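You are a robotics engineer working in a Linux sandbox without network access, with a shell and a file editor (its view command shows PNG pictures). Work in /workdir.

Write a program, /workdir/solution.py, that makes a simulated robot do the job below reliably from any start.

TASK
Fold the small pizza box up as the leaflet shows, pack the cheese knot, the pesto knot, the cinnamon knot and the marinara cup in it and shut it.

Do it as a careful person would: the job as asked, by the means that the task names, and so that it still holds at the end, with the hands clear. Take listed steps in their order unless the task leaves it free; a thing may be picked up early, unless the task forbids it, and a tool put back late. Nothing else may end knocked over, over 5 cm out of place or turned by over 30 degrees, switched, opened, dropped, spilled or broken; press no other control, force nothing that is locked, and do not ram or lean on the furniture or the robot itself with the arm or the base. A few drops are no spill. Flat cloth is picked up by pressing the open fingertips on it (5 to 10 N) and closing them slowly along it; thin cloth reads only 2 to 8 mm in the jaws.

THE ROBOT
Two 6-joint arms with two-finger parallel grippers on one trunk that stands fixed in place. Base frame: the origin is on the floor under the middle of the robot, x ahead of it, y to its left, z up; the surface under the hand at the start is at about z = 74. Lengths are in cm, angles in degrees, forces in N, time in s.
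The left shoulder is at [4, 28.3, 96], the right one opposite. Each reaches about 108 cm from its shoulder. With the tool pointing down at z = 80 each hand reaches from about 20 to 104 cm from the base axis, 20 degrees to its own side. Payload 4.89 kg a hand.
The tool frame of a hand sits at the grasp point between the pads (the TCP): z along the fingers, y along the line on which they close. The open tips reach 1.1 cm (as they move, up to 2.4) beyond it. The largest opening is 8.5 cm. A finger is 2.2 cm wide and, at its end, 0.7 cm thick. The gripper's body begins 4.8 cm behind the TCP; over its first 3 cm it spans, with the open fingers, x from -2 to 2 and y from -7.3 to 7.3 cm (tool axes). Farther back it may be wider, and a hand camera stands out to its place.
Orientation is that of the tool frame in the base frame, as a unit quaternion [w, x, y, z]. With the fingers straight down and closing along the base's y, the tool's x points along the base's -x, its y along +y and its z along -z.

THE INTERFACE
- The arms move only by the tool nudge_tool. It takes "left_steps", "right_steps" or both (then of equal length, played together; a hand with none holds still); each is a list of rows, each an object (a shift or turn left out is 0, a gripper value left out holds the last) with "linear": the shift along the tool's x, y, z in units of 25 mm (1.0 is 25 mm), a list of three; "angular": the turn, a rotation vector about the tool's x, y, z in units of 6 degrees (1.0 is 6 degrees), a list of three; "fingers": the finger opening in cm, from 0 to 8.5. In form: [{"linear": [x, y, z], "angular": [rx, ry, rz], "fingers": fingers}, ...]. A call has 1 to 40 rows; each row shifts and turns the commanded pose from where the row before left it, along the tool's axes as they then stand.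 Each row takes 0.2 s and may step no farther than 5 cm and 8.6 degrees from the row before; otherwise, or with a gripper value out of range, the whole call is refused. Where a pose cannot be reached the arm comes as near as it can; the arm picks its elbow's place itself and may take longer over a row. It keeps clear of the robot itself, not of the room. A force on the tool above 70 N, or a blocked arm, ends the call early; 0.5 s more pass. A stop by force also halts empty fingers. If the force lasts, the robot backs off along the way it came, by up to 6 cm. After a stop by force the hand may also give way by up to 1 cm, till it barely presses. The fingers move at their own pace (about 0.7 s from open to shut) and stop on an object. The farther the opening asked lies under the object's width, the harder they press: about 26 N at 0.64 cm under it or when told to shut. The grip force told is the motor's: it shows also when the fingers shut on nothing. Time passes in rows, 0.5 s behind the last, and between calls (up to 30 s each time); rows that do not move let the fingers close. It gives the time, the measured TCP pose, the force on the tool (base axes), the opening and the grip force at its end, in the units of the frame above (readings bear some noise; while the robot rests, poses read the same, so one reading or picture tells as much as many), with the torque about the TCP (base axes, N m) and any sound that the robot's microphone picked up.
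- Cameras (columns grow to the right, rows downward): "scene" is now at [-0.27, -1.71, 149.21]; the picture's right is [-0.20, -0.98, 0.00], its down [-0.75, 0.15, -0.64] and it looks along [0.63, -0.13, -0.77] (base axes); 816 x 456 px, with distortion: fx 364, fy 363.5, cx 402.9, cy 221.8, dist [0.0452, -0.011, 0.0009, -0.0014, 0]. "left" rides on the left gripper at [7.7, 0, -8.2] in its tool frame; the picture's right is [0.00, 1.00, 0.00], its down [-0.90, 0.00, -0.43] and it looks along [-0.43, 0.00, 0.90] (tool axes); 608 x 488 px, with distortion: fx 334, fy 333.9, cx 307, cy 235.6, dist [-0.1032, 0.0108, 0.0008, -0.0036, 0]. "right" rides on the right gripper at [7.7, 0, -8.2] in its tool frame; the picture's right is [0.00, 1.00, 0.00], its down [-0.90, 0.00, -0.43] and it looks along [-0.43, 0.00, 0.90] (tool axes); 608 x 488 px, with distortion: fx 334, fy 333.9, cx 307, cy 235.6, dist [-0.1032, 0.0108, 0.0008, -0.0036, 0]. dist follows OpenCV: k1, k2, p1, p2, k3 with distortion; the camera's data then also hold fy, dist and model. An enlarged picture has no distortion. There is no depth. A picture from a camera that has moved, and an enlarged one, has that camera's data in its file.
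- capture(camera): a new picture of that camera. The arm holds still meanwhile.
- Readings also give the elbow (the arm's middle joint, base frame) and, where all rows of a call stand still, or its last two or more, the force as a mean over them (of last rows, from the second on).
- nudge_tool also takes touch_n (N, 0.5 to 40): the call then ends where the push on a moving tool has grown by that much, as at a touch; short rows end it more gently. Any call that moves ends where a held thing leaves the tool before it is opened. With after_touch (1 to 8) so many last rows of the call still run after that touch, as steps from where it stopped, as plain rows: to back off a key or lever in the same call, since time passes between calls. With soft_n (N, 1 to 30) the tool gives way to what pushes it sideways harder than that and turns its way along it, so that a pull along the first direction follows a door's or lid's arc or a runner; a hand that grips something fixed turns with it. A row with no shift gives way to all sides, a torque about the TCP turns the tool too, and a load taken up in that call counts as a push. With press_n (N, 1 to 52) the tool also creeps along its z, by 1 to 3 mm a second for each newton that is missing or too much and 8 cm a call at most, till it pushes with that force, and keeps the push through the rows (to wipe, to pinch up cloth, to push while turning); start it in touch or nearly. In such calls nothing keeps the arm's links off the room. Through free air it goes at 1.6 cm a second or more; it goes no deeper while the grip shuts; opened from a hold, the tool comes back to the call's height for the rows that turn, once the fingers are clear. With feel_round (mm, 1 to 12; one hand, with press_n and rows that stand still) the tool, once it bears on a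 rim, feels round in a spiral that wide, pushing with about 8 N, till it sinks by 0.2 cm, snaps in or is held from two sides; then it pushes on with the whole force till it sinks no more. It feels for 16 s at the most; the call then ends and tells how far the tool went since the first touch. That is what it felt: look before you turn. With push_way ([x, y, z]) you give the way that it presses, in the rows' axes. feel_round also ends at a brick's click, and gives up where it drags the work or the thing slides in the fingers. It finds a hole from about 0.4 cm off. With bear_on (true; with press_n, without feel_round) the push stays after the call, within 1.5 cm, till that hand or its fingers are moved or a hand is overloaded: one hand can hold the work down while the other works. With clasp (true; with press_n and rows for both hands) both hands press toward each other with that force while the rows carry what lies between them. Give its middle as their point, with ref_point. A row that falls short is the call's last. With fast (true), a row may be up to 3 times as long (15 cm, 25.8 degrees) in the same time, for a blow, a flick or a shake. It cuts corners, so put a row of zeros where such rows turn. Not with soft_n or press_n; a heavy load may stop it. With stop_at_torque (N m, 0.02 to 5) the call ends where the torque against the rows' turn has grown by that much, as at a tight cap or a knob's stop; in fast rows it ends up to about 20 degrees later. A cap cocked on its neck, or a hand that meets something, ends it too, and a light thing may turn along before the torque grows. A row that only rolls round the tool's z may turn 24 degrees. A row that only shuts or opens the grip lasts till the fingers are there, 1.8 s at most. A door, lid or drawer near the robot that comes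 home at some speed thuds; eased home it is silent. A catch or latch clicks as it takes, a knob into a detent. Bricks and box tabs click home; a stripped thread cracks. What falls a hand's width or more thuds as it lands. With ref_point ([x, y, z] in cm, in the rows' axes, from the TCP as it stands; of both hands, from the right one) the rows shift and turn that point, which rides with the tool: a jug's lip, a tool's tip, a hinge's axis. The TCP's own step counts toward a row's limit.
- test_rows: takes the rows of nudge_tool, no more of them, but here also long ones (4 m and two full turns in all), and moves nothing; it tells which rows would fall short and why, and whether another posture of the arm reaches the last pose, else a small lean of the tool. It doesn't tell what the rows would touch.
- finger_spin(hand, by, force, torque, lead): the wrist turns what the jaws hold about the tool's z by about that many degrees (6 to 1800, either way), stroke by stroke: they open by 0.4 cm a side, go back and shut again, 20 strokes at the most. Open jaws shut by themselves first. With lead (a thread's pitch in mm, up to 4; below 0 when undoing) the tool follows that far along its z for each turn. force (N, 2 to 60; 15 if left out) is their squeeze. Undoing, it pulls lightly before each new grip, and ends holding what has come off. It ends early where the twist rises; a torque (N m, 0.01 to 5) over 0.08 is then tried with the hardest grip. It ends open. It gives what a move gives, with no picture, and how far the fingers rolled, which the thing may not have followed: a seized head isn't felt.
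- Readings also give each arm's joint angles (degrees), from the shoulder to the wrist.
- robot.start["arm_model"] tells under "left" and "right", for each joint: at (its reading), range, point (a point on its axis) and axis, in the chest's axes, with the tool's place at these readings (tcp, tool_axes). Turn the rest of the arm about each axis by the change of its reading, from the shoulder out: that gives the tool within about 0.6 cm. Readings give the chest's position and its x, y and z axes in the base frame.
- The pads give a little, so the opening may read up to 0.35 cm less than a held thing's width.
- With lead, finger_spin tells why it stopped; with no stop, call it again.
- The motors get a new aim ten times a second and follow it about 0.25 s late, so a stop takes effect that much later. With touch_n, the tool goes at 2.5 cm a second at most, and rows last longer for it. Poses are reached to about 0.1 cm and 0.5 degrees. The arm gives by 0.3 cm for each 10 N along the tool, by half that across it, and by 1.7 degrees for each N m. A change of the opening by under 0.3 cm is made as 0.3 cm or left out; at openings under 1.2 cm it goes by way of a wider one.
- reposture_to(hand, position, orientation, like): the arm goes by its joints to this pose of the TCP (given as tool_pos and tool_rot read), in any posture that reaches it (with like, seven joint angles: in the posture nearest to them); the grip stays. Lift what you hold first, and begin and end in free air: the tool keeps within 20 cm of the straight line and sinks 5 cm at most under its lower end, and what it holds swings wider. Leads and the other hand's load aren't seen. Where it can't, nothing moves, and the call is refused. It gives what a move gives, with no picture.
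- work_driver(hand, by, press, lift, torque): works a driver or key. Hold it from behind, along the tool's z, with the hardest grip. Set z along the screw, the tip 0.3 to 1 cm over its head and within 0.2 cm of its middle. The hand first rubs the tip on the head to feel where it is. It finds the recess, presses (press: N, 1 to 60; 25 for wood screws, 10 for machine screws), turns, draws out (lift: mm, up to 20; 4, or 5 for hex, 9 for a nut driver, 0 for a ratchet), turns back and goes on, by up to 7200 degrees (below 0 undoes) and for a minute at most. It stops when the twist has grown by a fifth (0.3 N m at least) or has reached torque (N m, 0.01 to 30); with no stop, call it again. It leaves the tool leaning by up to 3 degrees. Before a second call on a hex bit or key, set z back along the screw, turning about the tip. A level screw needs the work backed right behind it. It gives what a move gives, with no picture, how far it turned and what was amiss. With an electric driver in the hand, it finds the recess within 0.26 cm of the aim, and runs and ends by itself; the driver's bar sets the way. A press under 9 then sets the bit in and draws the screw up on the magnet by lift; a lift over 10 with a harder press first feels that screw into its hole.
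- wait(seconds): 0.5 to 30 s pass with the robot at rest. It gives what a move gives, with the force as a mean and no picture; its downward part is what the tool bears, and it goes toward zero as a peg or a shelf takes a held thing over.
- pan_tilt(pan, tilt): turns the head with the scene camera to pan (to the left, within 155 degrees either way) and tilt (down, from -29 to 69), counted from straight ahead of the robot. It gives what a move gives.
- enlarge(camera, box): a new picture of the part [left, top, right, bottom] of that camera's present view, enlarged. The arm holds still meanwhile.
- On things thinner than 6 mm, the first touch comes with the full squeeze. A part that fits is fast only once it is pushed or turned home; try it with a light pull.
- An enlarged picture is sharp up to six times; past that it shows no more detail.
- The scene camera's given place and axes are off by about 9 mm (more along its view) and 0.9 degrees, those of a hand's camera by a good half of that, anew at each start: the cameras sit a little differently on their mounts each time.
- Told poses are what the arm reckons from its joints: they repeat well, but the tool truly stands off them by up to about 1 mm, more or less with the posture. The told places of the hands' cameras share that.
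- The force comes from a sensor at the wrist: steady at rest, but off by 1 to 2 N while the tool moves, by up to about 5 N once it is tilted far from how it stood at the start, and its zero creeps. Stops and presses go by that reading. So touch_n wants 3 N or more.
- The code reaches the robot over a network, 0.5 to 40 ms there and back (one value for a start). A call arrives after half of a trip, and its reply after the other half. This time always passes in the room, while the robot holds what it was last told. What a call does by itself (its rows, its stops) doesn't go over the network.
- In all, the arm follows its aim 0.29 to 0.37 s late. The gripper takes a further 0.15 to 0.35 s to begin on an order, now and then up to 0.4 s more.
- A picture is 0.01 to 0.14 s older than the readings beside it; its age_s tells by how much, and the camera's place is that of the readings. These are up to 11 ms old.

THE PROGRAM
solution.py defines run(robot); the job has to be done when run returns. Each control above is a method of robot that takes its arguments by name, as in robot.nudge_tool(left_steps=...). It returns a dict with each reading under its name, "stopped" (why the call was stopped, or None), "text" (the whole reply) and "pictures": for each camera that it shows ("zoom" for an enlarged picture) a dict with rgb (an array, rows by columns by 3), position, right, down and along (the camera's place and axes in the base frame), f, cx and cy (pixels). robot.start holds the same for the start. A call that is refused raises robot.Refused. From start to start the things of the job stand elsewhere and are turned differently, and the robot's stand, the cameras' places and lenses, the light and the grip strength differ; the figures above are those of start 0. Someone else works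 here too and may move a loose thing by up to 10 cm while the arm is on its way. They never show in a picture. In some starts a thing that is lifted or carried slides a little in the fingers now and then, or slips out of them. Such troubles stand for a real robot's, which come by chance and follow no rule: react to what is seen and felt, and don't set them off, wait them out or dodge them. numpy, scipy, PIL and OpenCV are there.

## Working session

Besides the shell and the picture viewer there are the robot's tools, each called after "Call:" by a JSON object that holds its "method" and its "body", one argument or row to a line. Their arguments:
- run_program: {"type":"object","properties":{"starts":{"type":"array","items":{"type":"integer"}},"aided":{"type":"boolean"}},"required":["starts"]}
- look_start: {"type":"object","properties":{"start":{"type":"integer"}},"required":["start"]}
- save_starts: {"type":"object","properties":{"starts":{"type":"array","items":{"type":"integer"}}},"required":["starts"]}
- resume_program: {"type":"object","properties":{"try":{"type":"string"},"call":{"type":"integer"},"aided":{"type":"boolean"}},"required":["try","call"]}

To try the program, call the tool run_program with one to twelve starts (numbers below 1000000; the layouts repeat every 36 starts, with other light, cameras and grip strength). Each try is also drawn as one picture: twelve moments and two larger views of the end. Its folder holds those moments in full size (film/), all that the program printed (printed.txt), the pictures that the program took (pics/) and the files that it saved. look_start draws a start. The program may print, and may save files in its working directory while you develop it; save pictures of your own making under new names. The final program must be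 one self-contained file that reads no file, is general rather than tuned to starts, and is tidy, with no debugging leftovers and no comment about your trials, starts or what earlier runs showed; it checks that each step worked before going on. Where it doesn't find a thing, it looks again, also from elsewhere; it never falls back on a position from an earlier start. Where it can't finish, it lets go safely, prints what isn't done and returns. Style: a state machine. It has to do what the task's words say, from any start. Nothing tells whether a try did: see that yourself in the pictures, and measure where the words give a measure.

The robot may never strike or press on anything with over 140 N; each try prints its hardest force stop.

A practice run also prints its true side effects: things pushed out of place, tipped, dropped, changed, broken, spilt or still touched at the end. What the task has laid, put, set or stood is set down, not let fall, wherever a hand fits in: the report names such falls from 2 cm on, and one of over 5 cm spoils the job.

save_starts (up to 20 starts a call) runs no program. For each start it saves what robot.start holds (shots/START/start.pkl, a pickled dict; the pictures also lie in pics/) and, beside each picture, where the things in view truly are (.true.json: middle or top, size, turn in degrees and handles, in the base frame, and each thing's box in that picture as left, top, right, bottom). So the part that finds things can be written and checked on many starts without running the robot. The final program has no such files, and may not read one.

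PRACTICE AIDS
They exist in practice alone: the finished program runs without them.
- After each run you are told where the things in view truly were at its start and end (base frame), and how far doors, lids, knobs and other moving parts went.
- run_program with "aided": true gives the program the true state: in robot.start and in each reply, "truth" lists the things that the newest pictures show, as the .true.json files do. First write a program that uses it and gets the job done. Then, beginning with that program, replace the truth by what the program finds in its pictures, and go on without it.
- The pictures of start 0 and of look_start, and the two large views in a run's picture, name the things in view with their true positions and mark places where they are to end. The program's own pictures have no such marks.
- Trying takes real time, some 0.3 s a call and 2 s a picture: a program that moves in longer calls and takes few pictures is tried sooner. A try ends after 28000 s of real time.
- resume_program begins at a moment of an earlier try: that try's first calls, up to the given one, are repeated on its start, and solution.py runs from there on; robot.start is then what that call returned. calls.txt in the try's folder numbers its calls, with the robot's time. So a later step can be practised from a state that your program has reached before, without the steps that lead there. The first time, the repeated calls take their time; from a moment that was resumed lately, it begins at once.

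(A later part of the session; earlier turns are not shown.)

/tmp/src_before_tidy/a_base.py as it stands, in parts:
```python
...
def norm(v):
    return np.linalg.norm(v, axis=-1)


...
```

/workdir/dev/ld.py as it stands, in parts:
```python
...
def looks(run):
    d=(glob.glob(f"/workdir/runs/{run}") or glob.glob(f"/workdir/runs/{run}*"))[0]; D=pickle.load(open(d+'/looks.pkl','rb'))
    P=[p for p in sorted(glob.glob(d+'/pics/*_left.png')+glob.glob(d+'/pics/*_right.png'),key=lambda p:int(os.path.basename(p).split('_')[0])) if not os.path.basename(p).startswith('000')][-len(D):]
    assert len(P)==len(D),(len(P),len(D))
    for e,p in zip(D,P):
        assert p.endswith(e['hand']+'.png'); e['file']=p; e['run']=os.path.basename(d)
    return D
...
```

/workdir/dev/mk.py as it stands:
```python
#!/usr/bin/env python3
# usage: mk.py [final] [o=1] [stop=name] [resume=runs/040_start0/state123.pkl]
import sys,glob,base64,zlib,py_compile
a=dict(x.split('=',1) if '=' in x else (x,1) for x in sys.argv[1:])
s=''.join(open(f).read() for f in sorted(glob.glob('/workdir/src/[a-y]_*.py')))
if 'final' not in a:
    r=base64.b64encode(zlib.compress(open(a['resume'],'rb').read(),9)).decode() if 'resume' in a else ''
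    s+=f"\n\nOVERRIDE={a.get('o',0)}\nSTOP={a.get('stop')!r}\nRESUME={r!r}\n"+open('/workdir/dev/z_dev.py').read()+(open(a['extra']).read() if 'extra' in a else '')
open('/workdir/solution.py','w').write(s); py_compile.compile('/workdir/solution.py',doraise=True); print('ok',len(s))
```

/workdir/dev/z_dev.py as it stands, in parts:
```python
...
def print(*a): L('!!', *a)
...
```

```bash
cd /workdir && grep -l "not where it was" runs/*/log.txt | tr '\n' ' '; echo; cat > /tmp/moved.py <<'EOF'
import glob,pickle,numpy as np,sys,os
np.set_printoptions(precision=1,suppress=True)
for d in sorted(glob.glob('/workdir/runs/0[45]*')):
    if not os.path.exists(d+'/looks.pkl'): continue
    D=pickle.load(open(d+'/looks.pkl','rb')); last={}
    for e in D:
        for n,p in e['things'].items():
            p=np.array(p)
            if n in last and 0.6<np.linalg.norm(p-last[n])<15 and e['task']!=n: print(os.path.basename(d),e['n'],e['task'],n,last[n],p)
            elif n in last and 0.6<np.linalg.norm(p-last[n])<11: print(os.path.basename(d),e['n'],e['task'],n,last[n],p,'own')
            last[n]=p
EOF
python3 /tmp/moved.py | head -40
```

```text
runs/042_start13/log.txt runs/044_start29/log.txt runs/046_start11/log.txt runs/046_start6/log.txt runs/046_start8/log.txt 
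044_start0 418 marinara cup cheese knot [ 79.6 -12.5  75.6] [ 75.2 -24.2  75.6]
044_start0 418 marinara cup pesto knot [ 85.  -16.5  75.6] [ 81.9 -23.8  75.6]
044_start0 418 marinara cup cinnamon knot [83.5 -7.  75.6] [ 74.6 -17.5  75.6]
044_start0 418 marinara cup marinara cup [ 89.  -10.9  75.6] [ 81.3 -16.9  75.6] own
044_start0 440 shut pesto knot [ 81.9 -23.8  75.6] [ 82.  -23.2  75.6]
044_start0 440 shut cinnamon knot [ 74.6 -17.5  75.6] [ 74.7 -16.9  75.6]
044_start0 440 shut marinara cup [ 81.3 -16.9  75.6] [ 81.4 -16.3  75.6]
044_start13 463 shut cheese knot [69.2 -2.5 75.6] [69.2 -1.9 75.6]
044_start13 463 shut pesto knot [75.9 -2.9 75.6] [76.  -2.3 75.6]
044_start13 463 shut cinnamon knot [69.5  4.2 75.6] [69.6  4.8 75.6]
044_start13 463 shut marinara cup [76.2  4.1 75.6] [76.3  4.8 75.6]
046_start10 445 marinara cup marinara cup [ 44.6 -12.4  75.7] [ 38.5 -18.2  75.7] own
046_start10 486 shut cheese knot [ 58.  -27.7  75.6] [ 58.4 -27.2  75.6]
046_start10 486 shut pesto knot [ 64.1 -30.5  75.6] [ 64.5 -29.9  75.6]
046_start10 486 shut cinnamon knot [ 61.1 -21.8  75.6] [ 61.5 -21.2  75.6]
046_start10 486 shut marinara cup [ 67.1 -24.6  75.6] [ 67.5 -24.1  75.6]
046_start14 462 marinara cup marinara cup [48.3 17.4 75.7] [56.1 14.1 75.7] own
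046_start16 554 shut cheese knot [ 72.9 -17.   75.6] [ 73.  -16.4  75.6]
046_start16 554 shut pesto knot [ 79.5 -16.5  75.6] [ 79.6 -15.9  75.6]
046_start16 554 shut cinnamon knot [ 72.6 -10.3  75.6] [72.7 -9.7 75.6]
046_start16 554 shut marinara cup [ 79.2 -10.1  75.6] [79.3 -9.5 75.6]
046_start18 507 shut cheese knot [ 74.2 -24.8  75.6] [ 74.1 -24.1  75.6]
046_start18 507 shut cinnamon knot [ 72.9 -18.1  75.6] [ 72.9 -17.4  75.6]
046_start18 507 shut marinara cup [ 79.6 -16.8  75.6] [ 79.6 -16.1  75.6]
046_start6 585 shut cheese knot [ 72.4 -11.7  75.6] [66.4 -8.8 75.6]
046_start6 585 shut pesto knot [78.9 -9.3 75.6] [73.  -6.5 75.6]
046_start6 585 shut cinnamon knot [70.  -5.3 75.6] [64.1 -2.4 75.6]
046_start6 585 shut marinara cup [76.3 -2.9 75.6] [70.5 -0.2 75.6]
050_start19 501 shut cinnamon knot [ 72.9 -23.   75.6] [ 72.9 -22.4  75.6]
050_start20 375 cheese knot cheese knot [56.7 24.6 75.7] [56.8 24.8 79.3] own
050_start24 447 marinara cup cheese knot [75.2 -4.1 75.6] [ 70.7 -10.2  75.6]
050_start24 447 marinara cup pesto knot [80.3 -8.6 75.6] [ 77.5 -10.4  75.6]
050_start24 447 marinara cup cinnamon knot [79.5  1.  75.6] [70.7 -3.5 75.6]
050_start24 447 marinara cup marinara cup [84.9 -3.5 75.6] [77.7 -3.5 75.6] own
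050_start26 500 shut cheese knot [ 70.2 -10.6  75.6] [70.5 -9.9 75.6]
050_start26 500 shut pesto knot [ 76.8 -11.9  75.6] [ 77.  -11.3  75.6]
050_start26 500 shut cinnamon knot [71.6 -3.7 75.6] [71.9 -3.  75.6]
050_start26 500 shut marinara cup [78.3 -5.3 75.6] [78.6 -4.7 75.6]
050_start27 396 pesto knot pesto knot [78.7 -1.9 79.4] [78.7 -1.9 75.6] own
050_start27 450 marinara cup cheese knot [72.6  0.8 75.6] [ 75.  -10.6  75.6]
```

```bash
cd /workdir && python3 dev/mk.py o=0
```

```text
ok 102936
```

Call:
{"method": "run_program", "body": {
  "starts": [212,213,214,215,216,217,218,219,220,221,222,223],
  "aided": true
}}

```text
start 212: the program ran to its end; ended at 1067 s after 456 calls; force stops 0; side effects: none; picture: runs/060_start212/film.png
truly, at the start (base frame, cm): small pizza box middle [74.3, -23.3, 74.1], turned -143.0 degrees; cheese knot middle [53.8, 12.2, 75.7], turned 41.0 degrees; small pizza box inside top [74.5, -23.5, 74.3], turned -143.0 degrees; pesto knot middle [60.1, 17.7, 75.7], turned 91.0 degrees; cinnamon knot middle [48.2, 18.5, 75.7], turned 141.0 degrees; marinara cup middle [54.6, 24.0, 75.7], turned 41.0 degrees; order tray middle [54.2, 18.1, 74.6], turned 41.0 degrees; small pizza box right front ear middle [57.6, -20.5, 74.1], turned to -0.0 degrees (shut 90.0, open 0.0); small pizza box right side middle [65.0, -30.3, 74.1], turned to -0.0 degrees (shut 90.0, open 0.0); small pizza box front wall middle [67.0, -13.5, 74.1], turned to -0.0 degrees (shut 90.0, open 0.0); small pizza box wall top middle [65.3, -11.2, 74.1], turned to -0.0 degrees (shut 90.0, open 0.0); small pizza box inner wall middle [63.6, -8.9, 74.1], turned to -0.0 degrees (shut 90.0, open 0.0); small pizza box right back ear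 middle [72.3, -40.1, 74.1], turned to 0.0 degrees (shut 90.0, open 0.0); small pizza box left front ear middle [76.4, -6.5, 74.1], turned to -0.0 degrees (shut 90.0, open 0.0); small pizza box left side middle [83.7, -16.3, 74.1], turned to 0.0 degrees (shut 90.0, open 0.0); small pizza box back wall middle [81.7, -33.1, 74.1], turned to -0.0 degrees (shut 90.0, open 0.0)
truly, at the end (base frame, cm): small pizza box inside top [68.4, -9.5, 74.3], turned -160.0 degrees; small pizza box lid middle [68.6, -10.0, 78.9], turned to 93.8 degrees (shut 90.0, open 0.0); small pizza box wall top middle [65.2, -0.6, 79.3], turned to 90.5 degrees (shut 90.0, open 0.0); small pizza box right lid wing middle [60.3, -12.6, 76.9], turned to 90.8 degrees (shut 90.0, open 0.0); small pizza box right side middle [59.7, -12.4, 76.7], turned to 90.1 degrees (shut 90.0, open 0.0); small pizza box back wall middle [71.6, -18.5, 76.7], turned to 88.3 degrees (shut 90.0, open 0.0); small pizza box inner wall middle [65.3, -0.9, 76.7], turned to 88.7 degrees (shut 90.0, open 0.0); small pizza box lid flap middle [65.5, -1.3, 76.5], turned to 86.1 degrees (shut 90.0, open 0.0); small pizza box front wall middle [65.1, -0.2, 76.7], turned to 89.4 degrees (shut 90.0, open 0.0); small pizza box left lid wing middle [76.6, -6.8, 76.9], turned to 91.4 degrees (shut 90.0, open 0.0); small pizza box left side middle [77.0, -6.3, 76.7], turned to 89.9 degrees (shut 90.0, open 0.0); box leaflet middle [96.2, 6.8, 87.3], turned -37.0 degrees; order tray middle [54.2, 18.1, 74.6], turned 41.0 degrees
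truly, parts that move: small pizza box right front ear turns from 90 (shut) to 0 (open) degrees: -0 at the start, -56.5 to 161.1 on the way, 89.6 at the end; small pizza box right side turns from 90 (shut) to 0 (open) degrees: -0 at the start, -0 to 154.2 on the way, 90.1 at the end; small pizza box front wall turns from 90 (shut) to 0 (open) degrees: -0 at the start, -0 to 90.5 on the way, 89.4 at the end; small pizza box wall top turns from 90 (shut) to 0 (open) degrees: -0 at the start, -0 to 97.6 on the way, 90.5 at the end; small pizza box inner wall turns from 90 (shut) to 0 (open) degrees: -0 at the start, -0 to 107.9 on the way, 88.7 at the end; small pizza box right back ear turns from 90 (shut) to 0 (open) degrees: 0 at the start, -56.4 to 162.2 on the way, 91.5 at the end; small pizza box left front ear turns from 90 (shut) to 0 (open) degrees: -0 at the start, -66 to 164.7 on the way, 89.6 at the end; small pizza box left side turns from 90 (shut) to 0 (open) degrees: 0 at the start, 0 to 157.2 on the way, 89.9 at the end

start 213: the program ran to its end; ended at 1171 s after 485 calls; force stops 0; side effects: none; picture: runs/060_start213/film.png
truly, at the start (base frame, cm): small pizza box middle [70.7, -5.2, 74.1], turned -128.0 degrees; cheese knot middle [48.3, 19.1, 75.7], turned 170.0 degrees; small pizza box inside top [70.8, -5.4, 74.3], turned -128.0 degrees; pesto knot middle [40.1, 20.5, 75.7], turned -140.0 degrees; cinnamon knot middle [46.9, 10.8, 75.7], turned -90.0 degrees; marinara cup middle [38.6, 12.2, 75.7], turned 170.0 degrees; small pizza box right front ear middle [53.8, -6.9, 74.1], turned to -0.0 degrees (shut 90.0, open 0.0); box leaflet middle [89.0, 21.8, 87.3], turned -31.0 degrees; small pizza box right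 side middle [63.4, -14.5, 74.1], turned to 0.0 degrees (shut 90.0, open 0.0); small pizza box front wall middle [61.0, 2.3, 74.1], turned to -0.0 degrees (shut 90.0, open 0.0); small pizza box wall top middle [58.7, 4.1, 74.1], turned to -0.0 degrees (shut 90.0, open 0.0); small pizza box inner wall middle [56.5, 5.8, 74.1], turned to -0.0 degrees (shut 90.0, open 0.0); small pizza box left front ear middle [68.2, 11.5, 74.1], turned to -0.0 degrees (shut 90.0, open 0.0); small pizza box right back ear middle [73.1, -22.0, 74.1], turned to 0.0 degrees (shut 90.0, open 0.0); order tray middle [43.5, 15.6, 74.6], turned 170.0 degrees; small pizza box back wall middle [80.3, -12.8, 74.1], turned to -0.0 degrees (shut 90.0, open 0.0)
truly, at the end (base frame, cm): small pizza box inside top [68.1, -8.0, 74.3], turned -150.0 degrees; small pizza box lid middle [68.3, -8.4, 78.9], turned to 93.8 degrees (shut 90.0, open 0.0); small pizza box wall top middle [63.3, 0.2, 79.2], turned to 91.9 degrees (shut 90.0, open 0.0); small pizza box right lid wing middle [60.7, -12.5, 76.9], turned to 90.0 degrees (shut 90.0, open 0.0); small pizza box right side middle [60.1, -12.4, 76.7], turned to 90.7 degrees (shut 90.0, open 0.0); small pizza box inner wall middle [63.5, -0.1, 76.7], turned to 87.3 degrees (shut 90.0, open 0.0); small pizza box back wall middle [72.9, -16.3, 76.7], turned to 88.2 degrees (shut 90.0, open 0.0); small pizza box lid flap middle [63.7, -0.5, 76.5], turned to 86.0 degrees (shut 90.0, open 0.0); small pizza box front wall middle [63.1, 0.5, 76.7], turned to 89.5 degrees (shut 90.0, open 0.0); small pizza box left lid wing middle [75.7, -3.8, 76.9], turned to 89.5 degrees (shut 90.0, open 0.0); small pizza box left side middle [75.9, -3.3, 76.7], turned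 to 90.3 degrees (shut 90.0, open 0.0); order tray middle [43.5, 15.6, 74.6], turned 170.0 degrees; box leaflet middle [89.0, 21.8, 87.3], turned -31.0 degrees
truly, parts that move: small pizza box right front ear turns from 90 (shut) to 0 (open) degrees: -0 at the start, -70.3 to 162.9 on the way, 89.6 at the end; small pizza box right side turns from 90 (shut) to 0 (open) degrees: 0 at the start, 0 to 158.4 on the way, 90.7 at the end; small pizza box front wall turns from 90 (shut) to 0 (open) degrees: -0 at the start, -0 to 90.5 on the way, 89.5 at the end; small pizza box wall top turns from 90 (shut) to 0 (open) degrees: -0 at the start, -0.3 to 97.6 on the way, 91.9 at the end; small pizza box inner wall turns from 90 (shut) to 0 (open) degrees: -0 at the start, -0.1 to 106.4 on the way, 87.3 at the end; small pizza box left front ear turns from 90 (shut) to 0 (open) degrees: -0 at the start, -65.9 to 163.1 on the way, 89.6 at the end; small pizza box right back ear turns from 90 (shut) to 0 (open) degrees: 0 at the start, -70.3 to 164.6 on the way, 93 at the end; small pizza box back wall turns from 90 (shut) to 0 (open) degrees: -0 at the start, -2 to 90.5 on the way, 88.2 at the end

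start 214: the program ran to its end; ended at 1069 s after 458 calls; force stops 0; side effects: none; picture: runs/060_start214/film.png
truly, at the start (base frame, cm): small pizza box middle [70.1, -21.1, 74.1], turned -146.0 degrees; cheese knot middle [83.8, 13.9, 75.7], turned 92.0 degrees; small pizza box inside top [70.2, -21.2, 74.3], turned -146.0 degrees; pesto knot middle [83.5, 22.3, 75.7], turned 142.0 degrees; cinnamon knot middle [75.4, 13.7, 75.7], turned -168.0 degrees; marinara cup middle [75.1, 22.1, 75.7], turned 92.0 degrees; small pizza box right front ear middle [53.6, -17.5, 74.1], turned to -0.0 degrees (shut 90.0, open 0.0); small pizza box wall top middle [61.6, -8.6, 74.1], turned to -0.0 degrees (shut 90.0, open 0.0); small pizza box front wall middle [63.3, -11.0, 74.1], turned to -0.0 degrees (shut 90.0, open 0.0); small pizza box inner wall middle [60.0, -6.2, 74.1], turned to 0.0 degrees (shut 90.0, open 0.0); small pizza box right side middle [60.4, -27.7, 74.1], turned to 0.0 degrees (shut 90.0, open 0.0); small pizza box left front ear middle [72.9, -4.4, 74.1], turned to -0.0 degrees (shut 90.0, open 0.0); order tray middle [79.4, 18.0, 74.6], turned 92.0 degrees; small pizza box left side middle [79.8, -14.5, 74.1], turned to 0.0 degrees (shut 90.0, open 0.0); small pizza box right back ear middle [67.3, -37.7, 74.1], turned to 0.0 degrees (shut 90.0, open 0.0); small pizza box back wall middle [77.0, -31.2, 74.1], turned to -0.0 degrees (shut 90.0, open 0.0)
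truly, at the end (base frame, cm): small pizza box middle [69.5, -7.8, 74.1], turned 173.0 degrees; cheese knot middle [65.6, -11.0, 75.6], turned 82.0 degrees; small pizza box inside top [69.5, -8.0, 74.3], turned 173.0 degrees; pesto knot middle [72.4, -11.8, 75.6], turned 131.0 degrees; cinnamon knot middle [66.4, -4.2, 75.6], turned -177.0 degrees; marinara cup middle [73.3, -4.9, 75.6], turned 81.0 degrees; small pizza box wall top middle [70.7, 1.5, 79.2], turned to 90.6 degrees (shut 90.0, open 0.0); small pizza box front wall middle [70.7, 1.8, 76.7], turned to 89.4 degrees (shut 90.0, open 0.0); small pizza box inner wall middle [70.6, 1.1, 76.7], turned to 88.6 degrees (shut 90.0, open 0.0); small pizza box lid flap middle [70.6, 0.7, 76.5], turned to 86.2 degrees (shut 90.0, open 0.0); small pizza box lid middle [69.5, -8.4, 78.9], turned to 93.7 degrees (shut 90.0, open 0.0); order tray middle [79.4, 18.0, 74.6], turned 92.0 degrees; small pizza box right lid wing middle [60.9, -7.1, 76.9], turned to 91.4 degrees (shut 90.0, open 0.0); small pizza box right side middle [60.5, -6.7, 76.7], turned to 90.1 degrees (shut 90.0, open 0.0); small pizza box right back ear middle [62.2, -16.1, 76.7], turned to 93.5 degrees (shut 90.0, open 0.0); small pizza box back wall middle [68.4, -17.5, 76.7], turned to 88.4 degrees (shut 90.0, open 0.0)
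truly, parts that move: small pizza box right front ear turns from 90 (shut) to 0 (open) degrees: -0 at the start, -72.1 to 162.9 on the way, 89.6 at the end; small pizza box wall top turns from 90 (shut) to 0 (open) degrees: -0 at the start, -0.1 to 97.4 on the way, 90.6 at the end; small pizza box front wall turns from 90 (shut) to 0 (open) degrees: -0 at the start, -0.3 to 90.6 on the way, 89.4 at the end; small pizza box inner wall turns from 90 (shut) to 0 (open) degrees: 0 at the start, 0 to 110.5 on the way, 88.6 at the end; small pizza box right side turns from 90 (shut) to 0 (open) degrees: 0 at the start, 0 to 158.9 on the way, 90.1 at the end; small pizza box left front ear turns from 90 (shut) to 0 (open) degrees: -0 at the start, -69.1 to 162.7 on the way, 89.6 at the end; small pizza box left side turns from 90 (shut) to 0 (open) degrees: 0 at the start, 0 to 158 on the way, 90.6 at the end; small pizza box right back ear turns from 90 (shut) to 0 (open) degrees: 0 at the start, -72 to 165.6 on the way, 93.5 at the end

start 215: the program ran to its end; ended at 1100 s after 468 calls; force stops 0; side effects: none; picture: runs/060_start215/film.png
truly, at the start (base frame, cm): small pizza box middle [77.0, -2.7, 74.1], turned -150.0 degrees; cheese knot middle [46.2, 35.2, 75.7], turned -126.0 degrees; small pizza box inside top [77.1, -2.9, 74.3], turned -150.0 degrees; pesto knot middle [41.2, 28.4, 75.7], turned -76.0 degrees; cinnamon knot middle [53.0, 30.3, 75.7], turned -26.0 degrees; marinara cup middle [48.0, 23.5, 75.7], turned -126.0 degrees; order tray middle [47.1, 29.4, 74.6], turned -126.0 degrees; small pizza box right side middle [66.9, -8.6, 74.1], turned to 0.0 degrees (shut 90.0, open 0.0); small pizza box right front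 ear middle [60.7, 2.0, 74.1], turned to -0.0 degrees (shut 90.0, open 0.0); small pizza box right back ear middle [73.0, -19.1, 74.1], turned to 0.0 degrees (shut 90.0, open 0.0); small pizza box front wall middle [70.8, 7.9, 74.1], turned to -0.0 degrees (shut 90.0, open 0.0); small pizza box wall top middle [69.4, 10.4, 74.1], turned to -0.0 degrees (shut 90.0, open 0.0); small pizza box inner wall middle [68.0, 12.8, 74.1], turned to -0.0 degrees (shut 90.0, open 0.0); small pizza box back wall middle [83.1, -13.3, 74.1], turned to -0.0 degrees (shut 90.0, open 0.0); small pizza box right lid wing middle [79.9, -29.1, 74.1], turned to 0.0 degrees (shut 90.0, open 0.0); small pizza box left side middle [87.1, 3.2, 74.1], turned to 0.0 degrees (shut 90.0, open 0.0)
truly, at the end (base frame, cm): small pizza box inside top [78.6, -5.3, 74.3], turned 175.0 degrees; small pizza box lid middle [78.5, -5.9, 79.3], turned to 92.1 degrees (shut 90.0, open 0.0); small pizza box right lid wing middle [69.9, -4.8, 77.3], turned to 89.8 degrees (shut 90.0, open 0.0); small pizza box wall top middle [79.4, 4.2, 79.2], turned to 92.6 degrees (shut 90.0, open 0.0); small pizza box right side middle [69.5, -4.4, 76.7], turned to 90.5 degrees (shut 90.0, open 0.0); small pizza box lid flap middle [79.3, 3.3, 77.2], turned to 87.6 degrees (shut 90.0, open 0.0); small pizza box back wall middle [77.8, -14.9, 76.7], turned to 87.6 degrees (shut 90.0, open 0.0); small pizza box inner wall middle [79.3, 3.8, 76.7], turned to 86.6 degrees (shut 90.0, open 0.0); small pizza box front wall middle [79.4, 4.5, 76.7], turned to 89.5 degrees (shut 90.0, open 0.0); small pizza box left lid wing middle [87.3, -6.2, 77.3], turned to 89.6 degrees (shut 90.0, open 0.0); small pizza box left side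 middle [87.7, -5.9, 76.7], turned to 90.5 degrees (shut 90.0, open 0.0); box leaflet middle [101.1, 23.3, 87.3], turned -50.0 degrees
truly, parts that move: small pizza box right side turns from 90 (shut) to 0 (open) degrees: 0 at the start, 0 to 157.6 on the way, 90.5 at the end; small pizza box right front ear turns from 90 (shut) to 0 (open) degrees: -0 at the start, -67.6 to 162.5 on the way, 89.6 at the end; small pizza box right back ear turns from 90 (shut) to 0 (open) degrees: 0 at the start, -67.6 to 162.4 on the way, 90.8 at the end; small pizza box front wall turns from 90 (shut) to 0 (open) degrees: -0 at the start, -0 to 90.5 on the way, 89.5 at the end; small pizza box wall top turns from 90 (shut) to 0 (open) degrees: -0 at the start, -0 to 97.8 on the way, 92.6 at the end; small pizza box inner wall turns from 90 (shut) to 0 (open) degrees: -0 at the start, -0 to 104.6 on the way, 86.6 at the end; small pizza box back wall turns from 90 (shut) to 0 (open) degrees: -0 at the start, -0.4 to 90.5 on the way, 87.6 at the end; small pizza box right lid wing turns from 90 (shut) to 0 (open) degrees: 0 at the start, 0 to 155.2 on the way, 89.8 at the end

start 216: the program ran to its end; ended at 1049 s after 450 calls; force stops 0; side effects: none; picture: runs/060_start216/film.png
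truly, at the start (base frame, cm): small pizza box middle [78.5, -23.0, 74.1], turned -136.0 degrees; cheese knot middle [51.6, 12.8, 75.7], turned -92.0 degrees; small pizza box inside top [78.6, -23.1, 74.3], turned -136.0 degrees; pesto knot middle [51.3, 4.4, 75.7], turned -42.0 degrees; cinnamon knot middle [60.0, 12.6, 75.7], turned 8.0 degrees; marinara cup middle [59.7, 4.2, 75.7], turned -92.0 degrees; small pizza box right side middle [70.0, -31.1, 74.1], turned to 0.0 degrees (shut 90.0, open 0.0); small pizza box right back ear middle [78.4, -39.9, 74.1], turned to 0.0 degrees (shut 90.0, open 0.0); order tray middle [55.6, 8.5, 74.6], turned -92.0 degrees; small pizza box right front ear middle [61.6, -22.2, 74.1], turned to -0.0 degrees (shut 90.0, open 0.0); small pizza box back wall middle [86.9, -31.8, 74.1], turned to -0.0 degrees (shut 90.0, open 0.0); small pizza box front wall middle [70.1, -14.1, 74.1], turned to -0.0 degrees (shut 90.0, open 0.0); small pizza box right lid wing middle [87.5, -48.0, 74.1], turned to 0.0 degrees (shut 90.0, open 0.0); small pizza box wall top middle [68.1, -12.1, 74.1], turned to -0.0 degrees (shut 90.0, open 0.0); small pizza box inner wall middle [66.1, -10.0, 74.1], turned to 0.0 degrees (shut 90.0, open 0.0); small pizza box lid middle [95.0, -40.3, 74.1], turned to 0.0 degrees (shut 90.0, open 0.0)
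truly, at the end (base frame, cm): small pizza box middle [66.1, -12.2, 74.1], turned -154.0 degrees; cheese knot middle [64.7, -16.9, 75.6], turned -86.0 degrees; small pizza box inside top [66.1, -12.4, 74.3], turned -154.0 degrees; pesto knot middle [70.5, -14.2, 75.6], turned -38.0 degrees; cinnamon knot middle [61.3, -10.9, 75.6], turned 14.0 degrees; marinara cup middle [67.6, -7.9, 75.6], turned -96.0 degrees; small pizza box wall top middle [62.0, -3.8, 79.3], turned to 88.8 degrees (shut 90.0, open 0.0); order tray middle [55.6, 8.5, 74.6], turned -92.0 degrees; small pizza box front wall middle [61.9, -3.5, 76.7], turned to 89.4 degrees (shut 90.0, open 0.0); small pizza box inner wall middle [62.2, -4.1, 76.8], turned to 90.4 degrees (shut 90.0, open 0.0); small pizza box lid flap middle [62.4, -4.5, 76.5], turned to 86.0 degrees (shut 90.0, open 0.0); small pizza box lid middle [66.3, -12.8, 78.9], turned to 93.8 degrees (shut 90.0, open 0.0); small pizza box left lid wing middle [74.0, -8.8, 76.9], turned to 91.2 degrees (shut 90.0, open 0.0); small pizza box left side middle [74.3, -8.3, 76.7], turned to 90.1 degrees (shut 90.0, open 0.0); small pizza box left back ear middle [75.7, -17.9, 76.7], turned to 90.7 degrees (shut 90.0, open 0.0); small pizza box back wall middle [70.3, -21.0, 76.7], turned to 88.2 degrees (shut 90.0, open 0.0)
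truly, parts that move: small pizza box right side turns from 90 (shut) to 0 (open) degrees: 0 at the start, 0 to 154.3 on the way, 89.9 at the end; small pizza box right back ear turns from 90 (shut) to 0 (open) degrees: 0 at the start, -56.6 to 162.6 on the way, 91.6 at the end; small pizza box right front ear turns from 90 (shut) to 0 (open) degrees: -0 at the start, -56.6 to 163.9 on the way, 89.6 at the end; small pizza box back wall turns from 90 (shut) to 0 (open) degrees: -0 at the start, -1.2 to 90.5 on the way, 88.2 at the end; small pizza box front wall turns from 90 (shut) to 0 (open) degrees: -0 at the start, -0.5 to 90.5 on the way, 89.4 at the end; small pizza box right lid wing turns from 90 (shut) to 0 (open) degrees: 0 at the start, 0 to 156.7 on the way, 90.6 at the end; small pizza box wall top turns from 90 (shut) to 0 (open) degrees: -0 at the start, -0.1 to 97.3 on the way, 88.8 at the end; small pizza box inner wall turns from 90 (shut) to 0 (open) degrees: 0 at the start, 0 to 111 on the way, 90.4 at the end

start 217: the program ran to its end; ended at 1172 s after 491 calls; force stops 0; side effects: none; picture: runs/060_start217/film.png
truly, at the start (base frame, cm): small pizza box middle [83.0, -19.7, 74.1], turned -171.0 degrees; cheese knot middle [57.4, 5.7, 75.7], turned 1.0 degrees; small pizza box inside top [83.0, -19.9, 74.3], turned -171.0 degrees; pesto knot middle [65.8, 5.9, 75.7], turned 51.0 degrees; cinnamon knot middle [57.3, 14.1, 75.7], turned 101.0 degrees; marinara cup middle [65.7, 14.3, 75.7], turned 1.0 degrees; small pizza box right side middle [71.4, -21.5, 74.1], turned to 0.0 degrees (shut 90.0, open 0.0); small pizza box right back ear middle [73.2, -33.5, 74.1], turned to 0.0 degrees (shut 90.0,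 open 0.0); order tray middle [61.6, 10.0, 74.6], turned 1.0 degrees; small pizza box right front ear middle [69.5, -9.3, 74.1], turned to -0.0 degrees (shut 90.0, open 0.0); small pizza box right lid wing middle [76.0, -45.3, 74.1], turned to 0.0 degrees (shut 90.0, open 0.0); small pizza box back wall middle [84.8, -31.8, 74.1], turned to -0.0 degrees (shut 90.0, open 0.0); small pizza box lid middle [86.6, -43.3, 74.1], turned to -0.0 degrees (shut 90.0, open 0.0); small pizza box front wall middle [81.1, -7.6, 74.1], turned to -0.0 degrees (shut 90.0, open 0.0)
truly, at the end (base frame, cm): small pizza box middle [86.6, -15.7, 74.1], turned -177.0 degrees; cheese knot middle [83.5, -19.5, 75.6], turned 1.0 degrees; small pizza box inside top [86.6, -15.8, 74.3], turned -177.0 degrees; pesto knot middle [90.4, -18.9, 75.6], turned 54.0 degrees; cinnamon knot middle [83.1, -12.6, 75.6], turned 103.0 degrees; marinara cup middle [89.8, -12.2, 75.6], turned -5.0 degrees; small pizza box wall top middle [86.1, -6.3, 79.2], turned to 92.9 degrees (shut 90.0, open 0.0); small pizza box front wall middle [86.1, -6.0, 76.7], turned to 89.5 degrees (shut 90.0, open 0.0); small pizza box lid flap middle [86.1, -7.1, 77.0], turned to 87.3 degrees (shut 90.0, open 0.0); small pizza box inner wall middle [86.1, -6.7, 76.7], turned to 86.3 degrees (shut 90.0, open 0.0); small pizza box lid middle [86.7, -16.3, 79.2], turned to 92.5 degrees (shut 90.0, open 0.0); small pizza box right lid wing middle [78.0, -16.5, 77.2], turned to 90.7 degrees (shut 90.0, open 0.0); small pizza box right side middle [77.5, -16.2, 76.7], turned to 90.4 degrees (shut 90.0, open 0.0); small pizza box right back ear middle [80.9, -25.2, 76.7], turned to 92.0 degrees (shut 90.0, open 0.0); small pizza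 box left lid wing middle [95.3, -15.5, 77.2], turned to 90.4 degrees (shut 90.0, open 0.0); small pizza box back wall middle [87.2, -25.4, 76.7], turned to 87.8 degrees (shut 90.0, open 0.0)
truly, parts that move: small pizza box right side turns from 90 (shut) to 0 (open) degrees: 0 at the start, 0 to 157.7 on the way, 90.4 at the end; small pizza box right back ear turns from 90 (shut) to 0 (open) degrees: 0 at the start, -68.1 to 164.7 on the way, 92 at the end; small pizza box right front ear turns from 90 (shut) to 0 (open) degrees: -0 at the start, -68.1 to 163.9 on the way, 89.6 at the end; small pizza box right lid wing turns from 90 (shut) to 0 (open) degrees: 0 at the start, 0 to 156.9 on the way, 90.7 at the end; small pizza box back wall turns from 90 (shut) to 0 (open) degrees: -0 at the start, -0.1 to 90.5 on the way, 87.8 at the end; small pizza box lid turns from 90 (shut) to 0 (open) degrees: -0 at the start, -1.4 to 92.5 on the way, 92.5 at the end; small pizza box front wall turns from 90 (shut) to 0 (open) degrees: -0 at the start, -0.5 to 90.5 on the way, 89.5 at the end; small pizza box wall top turns from 90 (shut) to 0 (open) degrees: -0 at the start, -0 to 97.4 on the way, 92.9 at the end

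start 218: the program ran to its end; ended at 647 s after 271 calls; force stops 0; side effects: knot box lid is still touched; picture: runs/060_start218/film.png
truly, at the start (base frame, cm): small pizza box middle [48.3, -68.1, 74.1], turned -137.0 degrees; cheese knot middle [53.9, -9.1, 75.7], turned -138.0 degrees; small pizza box inside top [48.4, -68.2, 74.3], turned -137.0 degrees; pesto knot middle [47.7, -14.8, 75.7], turned -88.0 degrees; cinnamon knot middle [59.5, -15.4, 75.7], turned -38.0 degrees; marinara cup middle [53.3, -21.0, 75.7], turned -138.0 degrees; small pizza box inner wall middle [36.1, -55.0, 74.1], turned to -0.0 degrees (shut 90.0, open 0.0); small pizza box wall top middle [38.0, -57.0, 74.1], turned to -0.0 degrees (shut 90.0, open 0.0); order tray middle [53.6, -15.1, 74.6], turned -138.0 degrees; small pizza box left front ear middle [48.5, -51.2, 74.1], turned to -0.0 degrees (shut 90.0, open 0.0); small pizza box front wall middle [40.0, -59.2, 74.1], turned to -0.0 degrees (shut 90.0, open 0.0); small pizza box right front ear middle [31.4, -67.1, 74.1], turned to -0.0 degrees (shut 90.0, open 0.0); small pizza box left side middle [56.9, -60.2, 74.1], turned to 0.0 degrees (shut 90.0, open 0.0); small pizza box right side middle [39.7, -76.1, 74.1], turned to 0.0 degrees (shut 90.0, open 0.0)
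truly, at the end (base frame, cm): small pizza box middle [33.6, -30.3, 74.2], turned -140.0 degrees; cheese knot middle [53.9, -9.1, 75.7], turned -138.0 degrees; small pizza box inside top [33.7, -30.4, 74.3], turned -140.0 degrees; pesto knot middle [47.7, -14.8, 75.7], turned -88.0 degrees; cinnamon knot middle [59.5, -15.4, 75.7], turned -38.0 degrees; marinara cup middle [53.3, -21.0, 75.7], turned -138.0 degrees; small pizza box back wall middle [41.5, -39.6, 74.1], turned to -0.0 degrees (shut 90.0, open 0.0); small pizza box lid middle [49.1, -48.6, 74.1], turned to 0.0 degrees (shut 90.0, open 0.0); small pizza box inner wall middle [25.8, -21.0, 80.8], turned to 15.6 degrees (shut 90.0, open 0.0); small pizza box left back ear middle [44.4, -33.2, 76.7], turned to 92.7 degrees (shut 90.0, open 0.0); small pizza box wall top middle [25.1, -20.3, 78.2], turned to 50.4 degrees (shut 90.0, open 0.0); small pizza box right back ear middle [34.7, -41.3, 76.7], turned to 93.2 degrees (shut 90.0, open 0.0); small pizza box left lid wing middle [57.5, -41.9, 74.2], turned to 0.2 degrees (shut 90.0, open 0.0); small pizza box front wall middle [26.2, -21.6, 76.0], turned to 46.4 degrees (shut 90.0, open 0.0); small pizza box right lid wing middle [41.1, -55.7, 74.2], turned to 0.1 degrees (shut 90.0, open 0.0); small pizza box right front ear middle [22.8, -27.2, 76.7], turned to 89.3 degrees (shut 90.0, open 0.0)
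truly, parts that move: small pizza box inner wall turns from 90 (shut) to 0 (open) degrees: -0 at the start, -0 to 36.9 on the way, 15.6 at the end; small pizza box wall top turns from 90 (shut) to 0 (open) degrees: -0 at the start, -0 to 93.2 on the way, 50.4 at the end; small pizza box left front ear turns from 90 (shut) to 0 (open) degrees: -0 at the start, -68.4 to 170.9 on the way, 89.5 at the end; small pizza box front wall turns from 90 (shut) to 0 (open) degrees: -0 at the start, -0.7 to 87.1 on the way, 46.4 at the end; small pizza box right front ear turns from 90 (shut) to 0 (open) degrees: -0 at the start, -68.2 to 163.2 on the way, 89.3 at the end; small pizza box left side turns from 90 (shut) to 0 (open) degrees: 0 at the start, 0 to 157.8 on the way, 89.9 at the end; small pizza box right side turns from 90 (shut) to 0 (open) degrees: 0 at the start, 0 to 157.8 on the way, 90.5 at the end; small pizza box left back ear turns from 90 (shut) to 0 (open) degrees: 0 at the start, -68.3 to 164.1 on the way, 92.7 at the end

start 219: the program ran to its end; ended at 1107 s after 461 calls; force stops 0; side effects: none; picture: runs/060_start219/film.png
truly, at the start (base frame, cm): small pizza box middle [47.9, -57.4, 74.1], turned 162.0 degrees; cheese knot middle [35.3, -8.4, 75.7], turned -98.0 degrees; small pizza box inside top [47.8, -57.5, 74.3], turned 162.0 degrees; pesto knot middle [34.1, -16.7, 75.7], turned -48.0 degrees; cinnamon knot middle [43.7, -9.6, 75.7], turned 2.0 degrees; marinara cup middle [42.5, -17.9, 75.7], turned -98.0 degrees; small pizza box right side middle [36.8, -53.6, 74.1], turned to 0.0 degrees (shut 90.0, open 0.0); small pizza box right front ear middle [40.7, -42.0, 74.1], turned to -0.0 degrees (shut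 90.0, open 0.0); small pizza box front wall middle [51.8, -45.7, 74.1], turned to -0.0 degrees (shut 90.0, open 0.0); small pizza box right back ear middle [33.0, -65.2, 74.1], turned to 0.0 degrees (shut 90.0, open 0.0); small pizza box wall top middle [52.7, -43.0, 74.1], turned to -0.0 degrees (shut 90.0, open 0.0); small pizza box back wall middle [44.0, -69.0, 74.1], turned to -0.0 degrees (shut 90.0, open 0.0); small pizza box inner wall middle [53.6, -40.3, 74.1], turned to -0.0 degrees (shut 90.0, open 0.0); small pizza box left side middle [59.0, -61.1, 74.1], turned to 0.0 degrees (shut 90.0, open 0.0); small pizza box left front ear middle [62.9, -49.4, 74.1], turned to -0.0 degrees (shut 90.0, open 0.0); order tray middle [38.9, -13.2, 74.6], turned -98.0 degrees
truly, at the end (base frame, cm): small pizza box middle [49.6, -49.9, 74.1], turned 166.0 degrees; cheese knot middle [45.6, -52.5, 75.6], turned -103.0 degrees; small pizza box inside top [49.5, -50.0, 74.3], turned 166.0 degrees; pesto knot middle [52.1, -54.1, 75.6], turned -58.0 degrees; cinnamon knot middle [47.2, -45.8, 75.6], turned -4.0 degrees; marinara cup middle [53.6, -47.4, 75.6], turned -99.0 degrees; small pizza box wall top middle [51.9, -40.8, 79.2], turned to 91.6 degrees (shut 90.0, open 0.0); small pizza box front wall middle [52.0, -40.5, 76.7], turned to 89.5 degrees (shut 90.0, open 0.0); small pizza box lid flap middle [51.7, -41.6, 77.0], turned to 87.2 degrees (shut 90.0, open 0.0); small pizza box inner wall middle [51.8, -41.2, 76.7], turned to 87.6 degrees (shut 90.0, open 0.0); small pizza box lid middle [49.4, -50.5, 79.2], turned to 92.6 degrees (shut 90.0, open 0.0); small pizza box left lid wing middle [57.9, -52.4, 77.2], turned to 90.6 degrees (shut 90.0, open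 0.0); small pizza box left side middle [58.4, -52.1, 76.7], turned to 90.3 degrees (shut 90.0, open 0.0); small pizza box left back ear middle [53.4, -60.4, 76.7], turned to 92.2 degrees (shut 90.0, open 0.0); small pizza box back wall middle [47.1, -59.3, 76.7], turned to 87.9 degrees (shut 90.0, open 0.0); small pizza box right lid wing middle [41.1, -48.1, 77.2], turned to 90.7 degrees (shut 90.0, open 0.0)
truly, parts that move: small pizza box right side turns from 90 (shut) to 0 (open) degrees: 0 at the start, 0 to 158.6 on the way, 90.8 at the end; small pizza box right front ear turns from 90 (shut) to 0 (open) degrees: -0 at the start, -70.9 to 158.2 on the way, 89.6 at the end; small pizza box front wall turns from 90 (shut) to 0 (open) degrees: -0 at the start, -0.1 to 90.5 on the way, 89.5 at the end; small pizza box right back ear turns from 90 (shut) to 0 (open) degrees: 0 at the start, -70.9 to 165.5 on the way, 92.9 at the end; small pizza box wall top turns from 90 (shut) to 0 (open) degrees: -0 at the start, -0.1 to 97.5 on the way, 91.6 at the end; small pizza box back wall turns from 90 (shut) to 0 (open) degrees: -0 at the start, -0.2 to 90.6 on the way, 87.9 at the end; small pizza box inner wall turns from 90 (shut) to 0 (open) degrees: -0 at the start, -1.1 to 109.5 on the way, 87.6 at the end; small pizza box left side turns from 90 (shut) to 0 (open) degrees: 0 at the start, 0 to 158.6 on the way, 90.3 at the end

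start 220: the program ran to its end; ended at 1120 s after 468 calls; force stops 0; side effects: none; picture: runs/060_start220/film.png
truly, at the start (base frame, cm): small pizza box middle [79.4, -19.2, 74.1], turned 178.0 degrees; cheese knot middle [72.0, 12.1, 75.7], turned 6.0 degrees; small pizza box inside top [79.4, -19.4, 74.3], turned 178.0 degrees; pesto knot middle [80.4, 12.9, 75.7], turned 56.0 degrees; cinnamon knot middle [71.2, 20.5, 75.7], turned 106.0 degrees; marinara cup middle [79.6, 21.3, 75.7], turned 6.0 degrees; order tray middle [75.8, 16.7, 74.6], turned 6.0 degrees; small pizza box right side middle [67.7, -18.8, 74.1], turned to 0.0 degrees (shut 90.0, open 0.0); small pizza box right back ear middle [67.3, -31.0, 74.1], turned to 0.0 degrees (shut 90.0, open 0.0); small pizza box right front ear middle [68.1, -6.6, 74.1], turned to -0.0 degrees (shut 90.0, open 0.0); small pizza box inner wall middle [79.9, -1.3, 74.1], turned to -0.0 degrees (shut 90.0, open 0.0); small pizza box right lid wing middle [67.9, -43.1, 74.1], turned to 0.0 degrees (shut 90.0, open 0.0); small pizza box wall top middle [79.8, -4.1, 74.1], turned to -0.0 degrees (shut 90.0, open 0.0); small pizza box back wall middle [79.0, -31.4, 74.1], turned to -0.0 degrees (shut 90.0, open 0.0); small pizza box front wall middle [79.8, -7.0, 74.1], turned to -0.0 degrees (shut 90.0, open 0.0)
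truly, at the end (base frame, cm): small pizza box middle [73.4, -10.0, 74.1], turned 154.0 degrees; cheese knot middle [68.7, -12.0, 75.6], turned -1.0 degrees; small pizza box inside top [73.3, -10.1, 74.3], turned 154.0 degrees; pesto knot middle [74.7, -14.7, 75.6], turned 46.0 degrees; cinnamon knot middle [71.5, -5.6, 75.6], turned 96.0 degrees; marinara cup middle [77.8, -8.5, 75.6], turned -4.0 degrees; small pizza box wall top middle [77.4, -1.5, 79.2], turned to 93.0 degrees (shut 90.0, open 0.0); small pizza box front wall middle [77.6, -1.2, 76.7], turned to 89.5 degrees (shut 90.0, open 0.0); small pizza box inner wall middle [77.3, -1.9, 76.7], turned to 86.1 degrees (shut 90.0, open 0.0); small pizza box lid flap middle [77.1, -2.3, 76.5], turned to 86.0 degrees (shut 90.0, open 0.0); small pizza box lid middle [73.1, -10.6, 78.9], turned to 93.9 degrees (shut 90.0, open 0.0); order tray middle [75.8, 16.7, 74.6], turned 6.0 degrees; small pizza box right lid wing middle [65.4, -6.6, 76.9], turned to 91.0 degrees (shut 90.0, open 0.0); small pizza box right side middle [65.1, -6.0, 76.7], turned to 90.1 degrees (shut 90.0, open 0.0); small pizza box right back ear middle [63.7, -15.5, 76.7], turned to 93.5 degrees (shut 90.0, open 0.0); small pizza box back wall middle [69.2, -18.8, 76.7], turned to 88.2 degrees (shut 90.0, open 0.0)
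truly, parts that move: small pizza box right side turns from 90 (shut) to 0 (open) degrees: 0 at the start, 0 to 157.2 on the way, 90.1 at the end; small pizza box right back ear turns from 90 (shut) to 0 (open) degrees: 0 at the start, -66.4 to 165.6 on the way, 93.5 at the end; small pizza box right front ear turns from 90 (shut) to 0 (open) degrees: -0 at the start, -66.4 to 162.1 on the way, 89.6 at the end; small pizza box inner wall turns from 90 (shut) to 0 (open) degrees: -0 at the start, -0 to 107.9 on the way, 86.1 at the end; small pizza box right lid wing turns from 90 (shut) to 0 (open) degrees: 0 at the start, 0 to 157 on the way, 91 at the end; small pizza box wall top turns from 90 (shut) to 0 (open) degrees: -0 at the start, -0.1 to 97.3 on the way, 93 at the end; small pizza box back wall turns from 90 (shut) to 0 (open) degrees: -0 at the start, -1.6 to 90.6 on the way, 88.2 at the end; small pizza box front wall turns from 90 (shut) to 0 (open) degrees: -0 at the start, -0 to 90.3 on the way, 89.5 at the end

start 221: the program ran to its end; ended at 1068 s after 459 calls; force stops 0; side effects: none; picture: runs/060_start221/film.png
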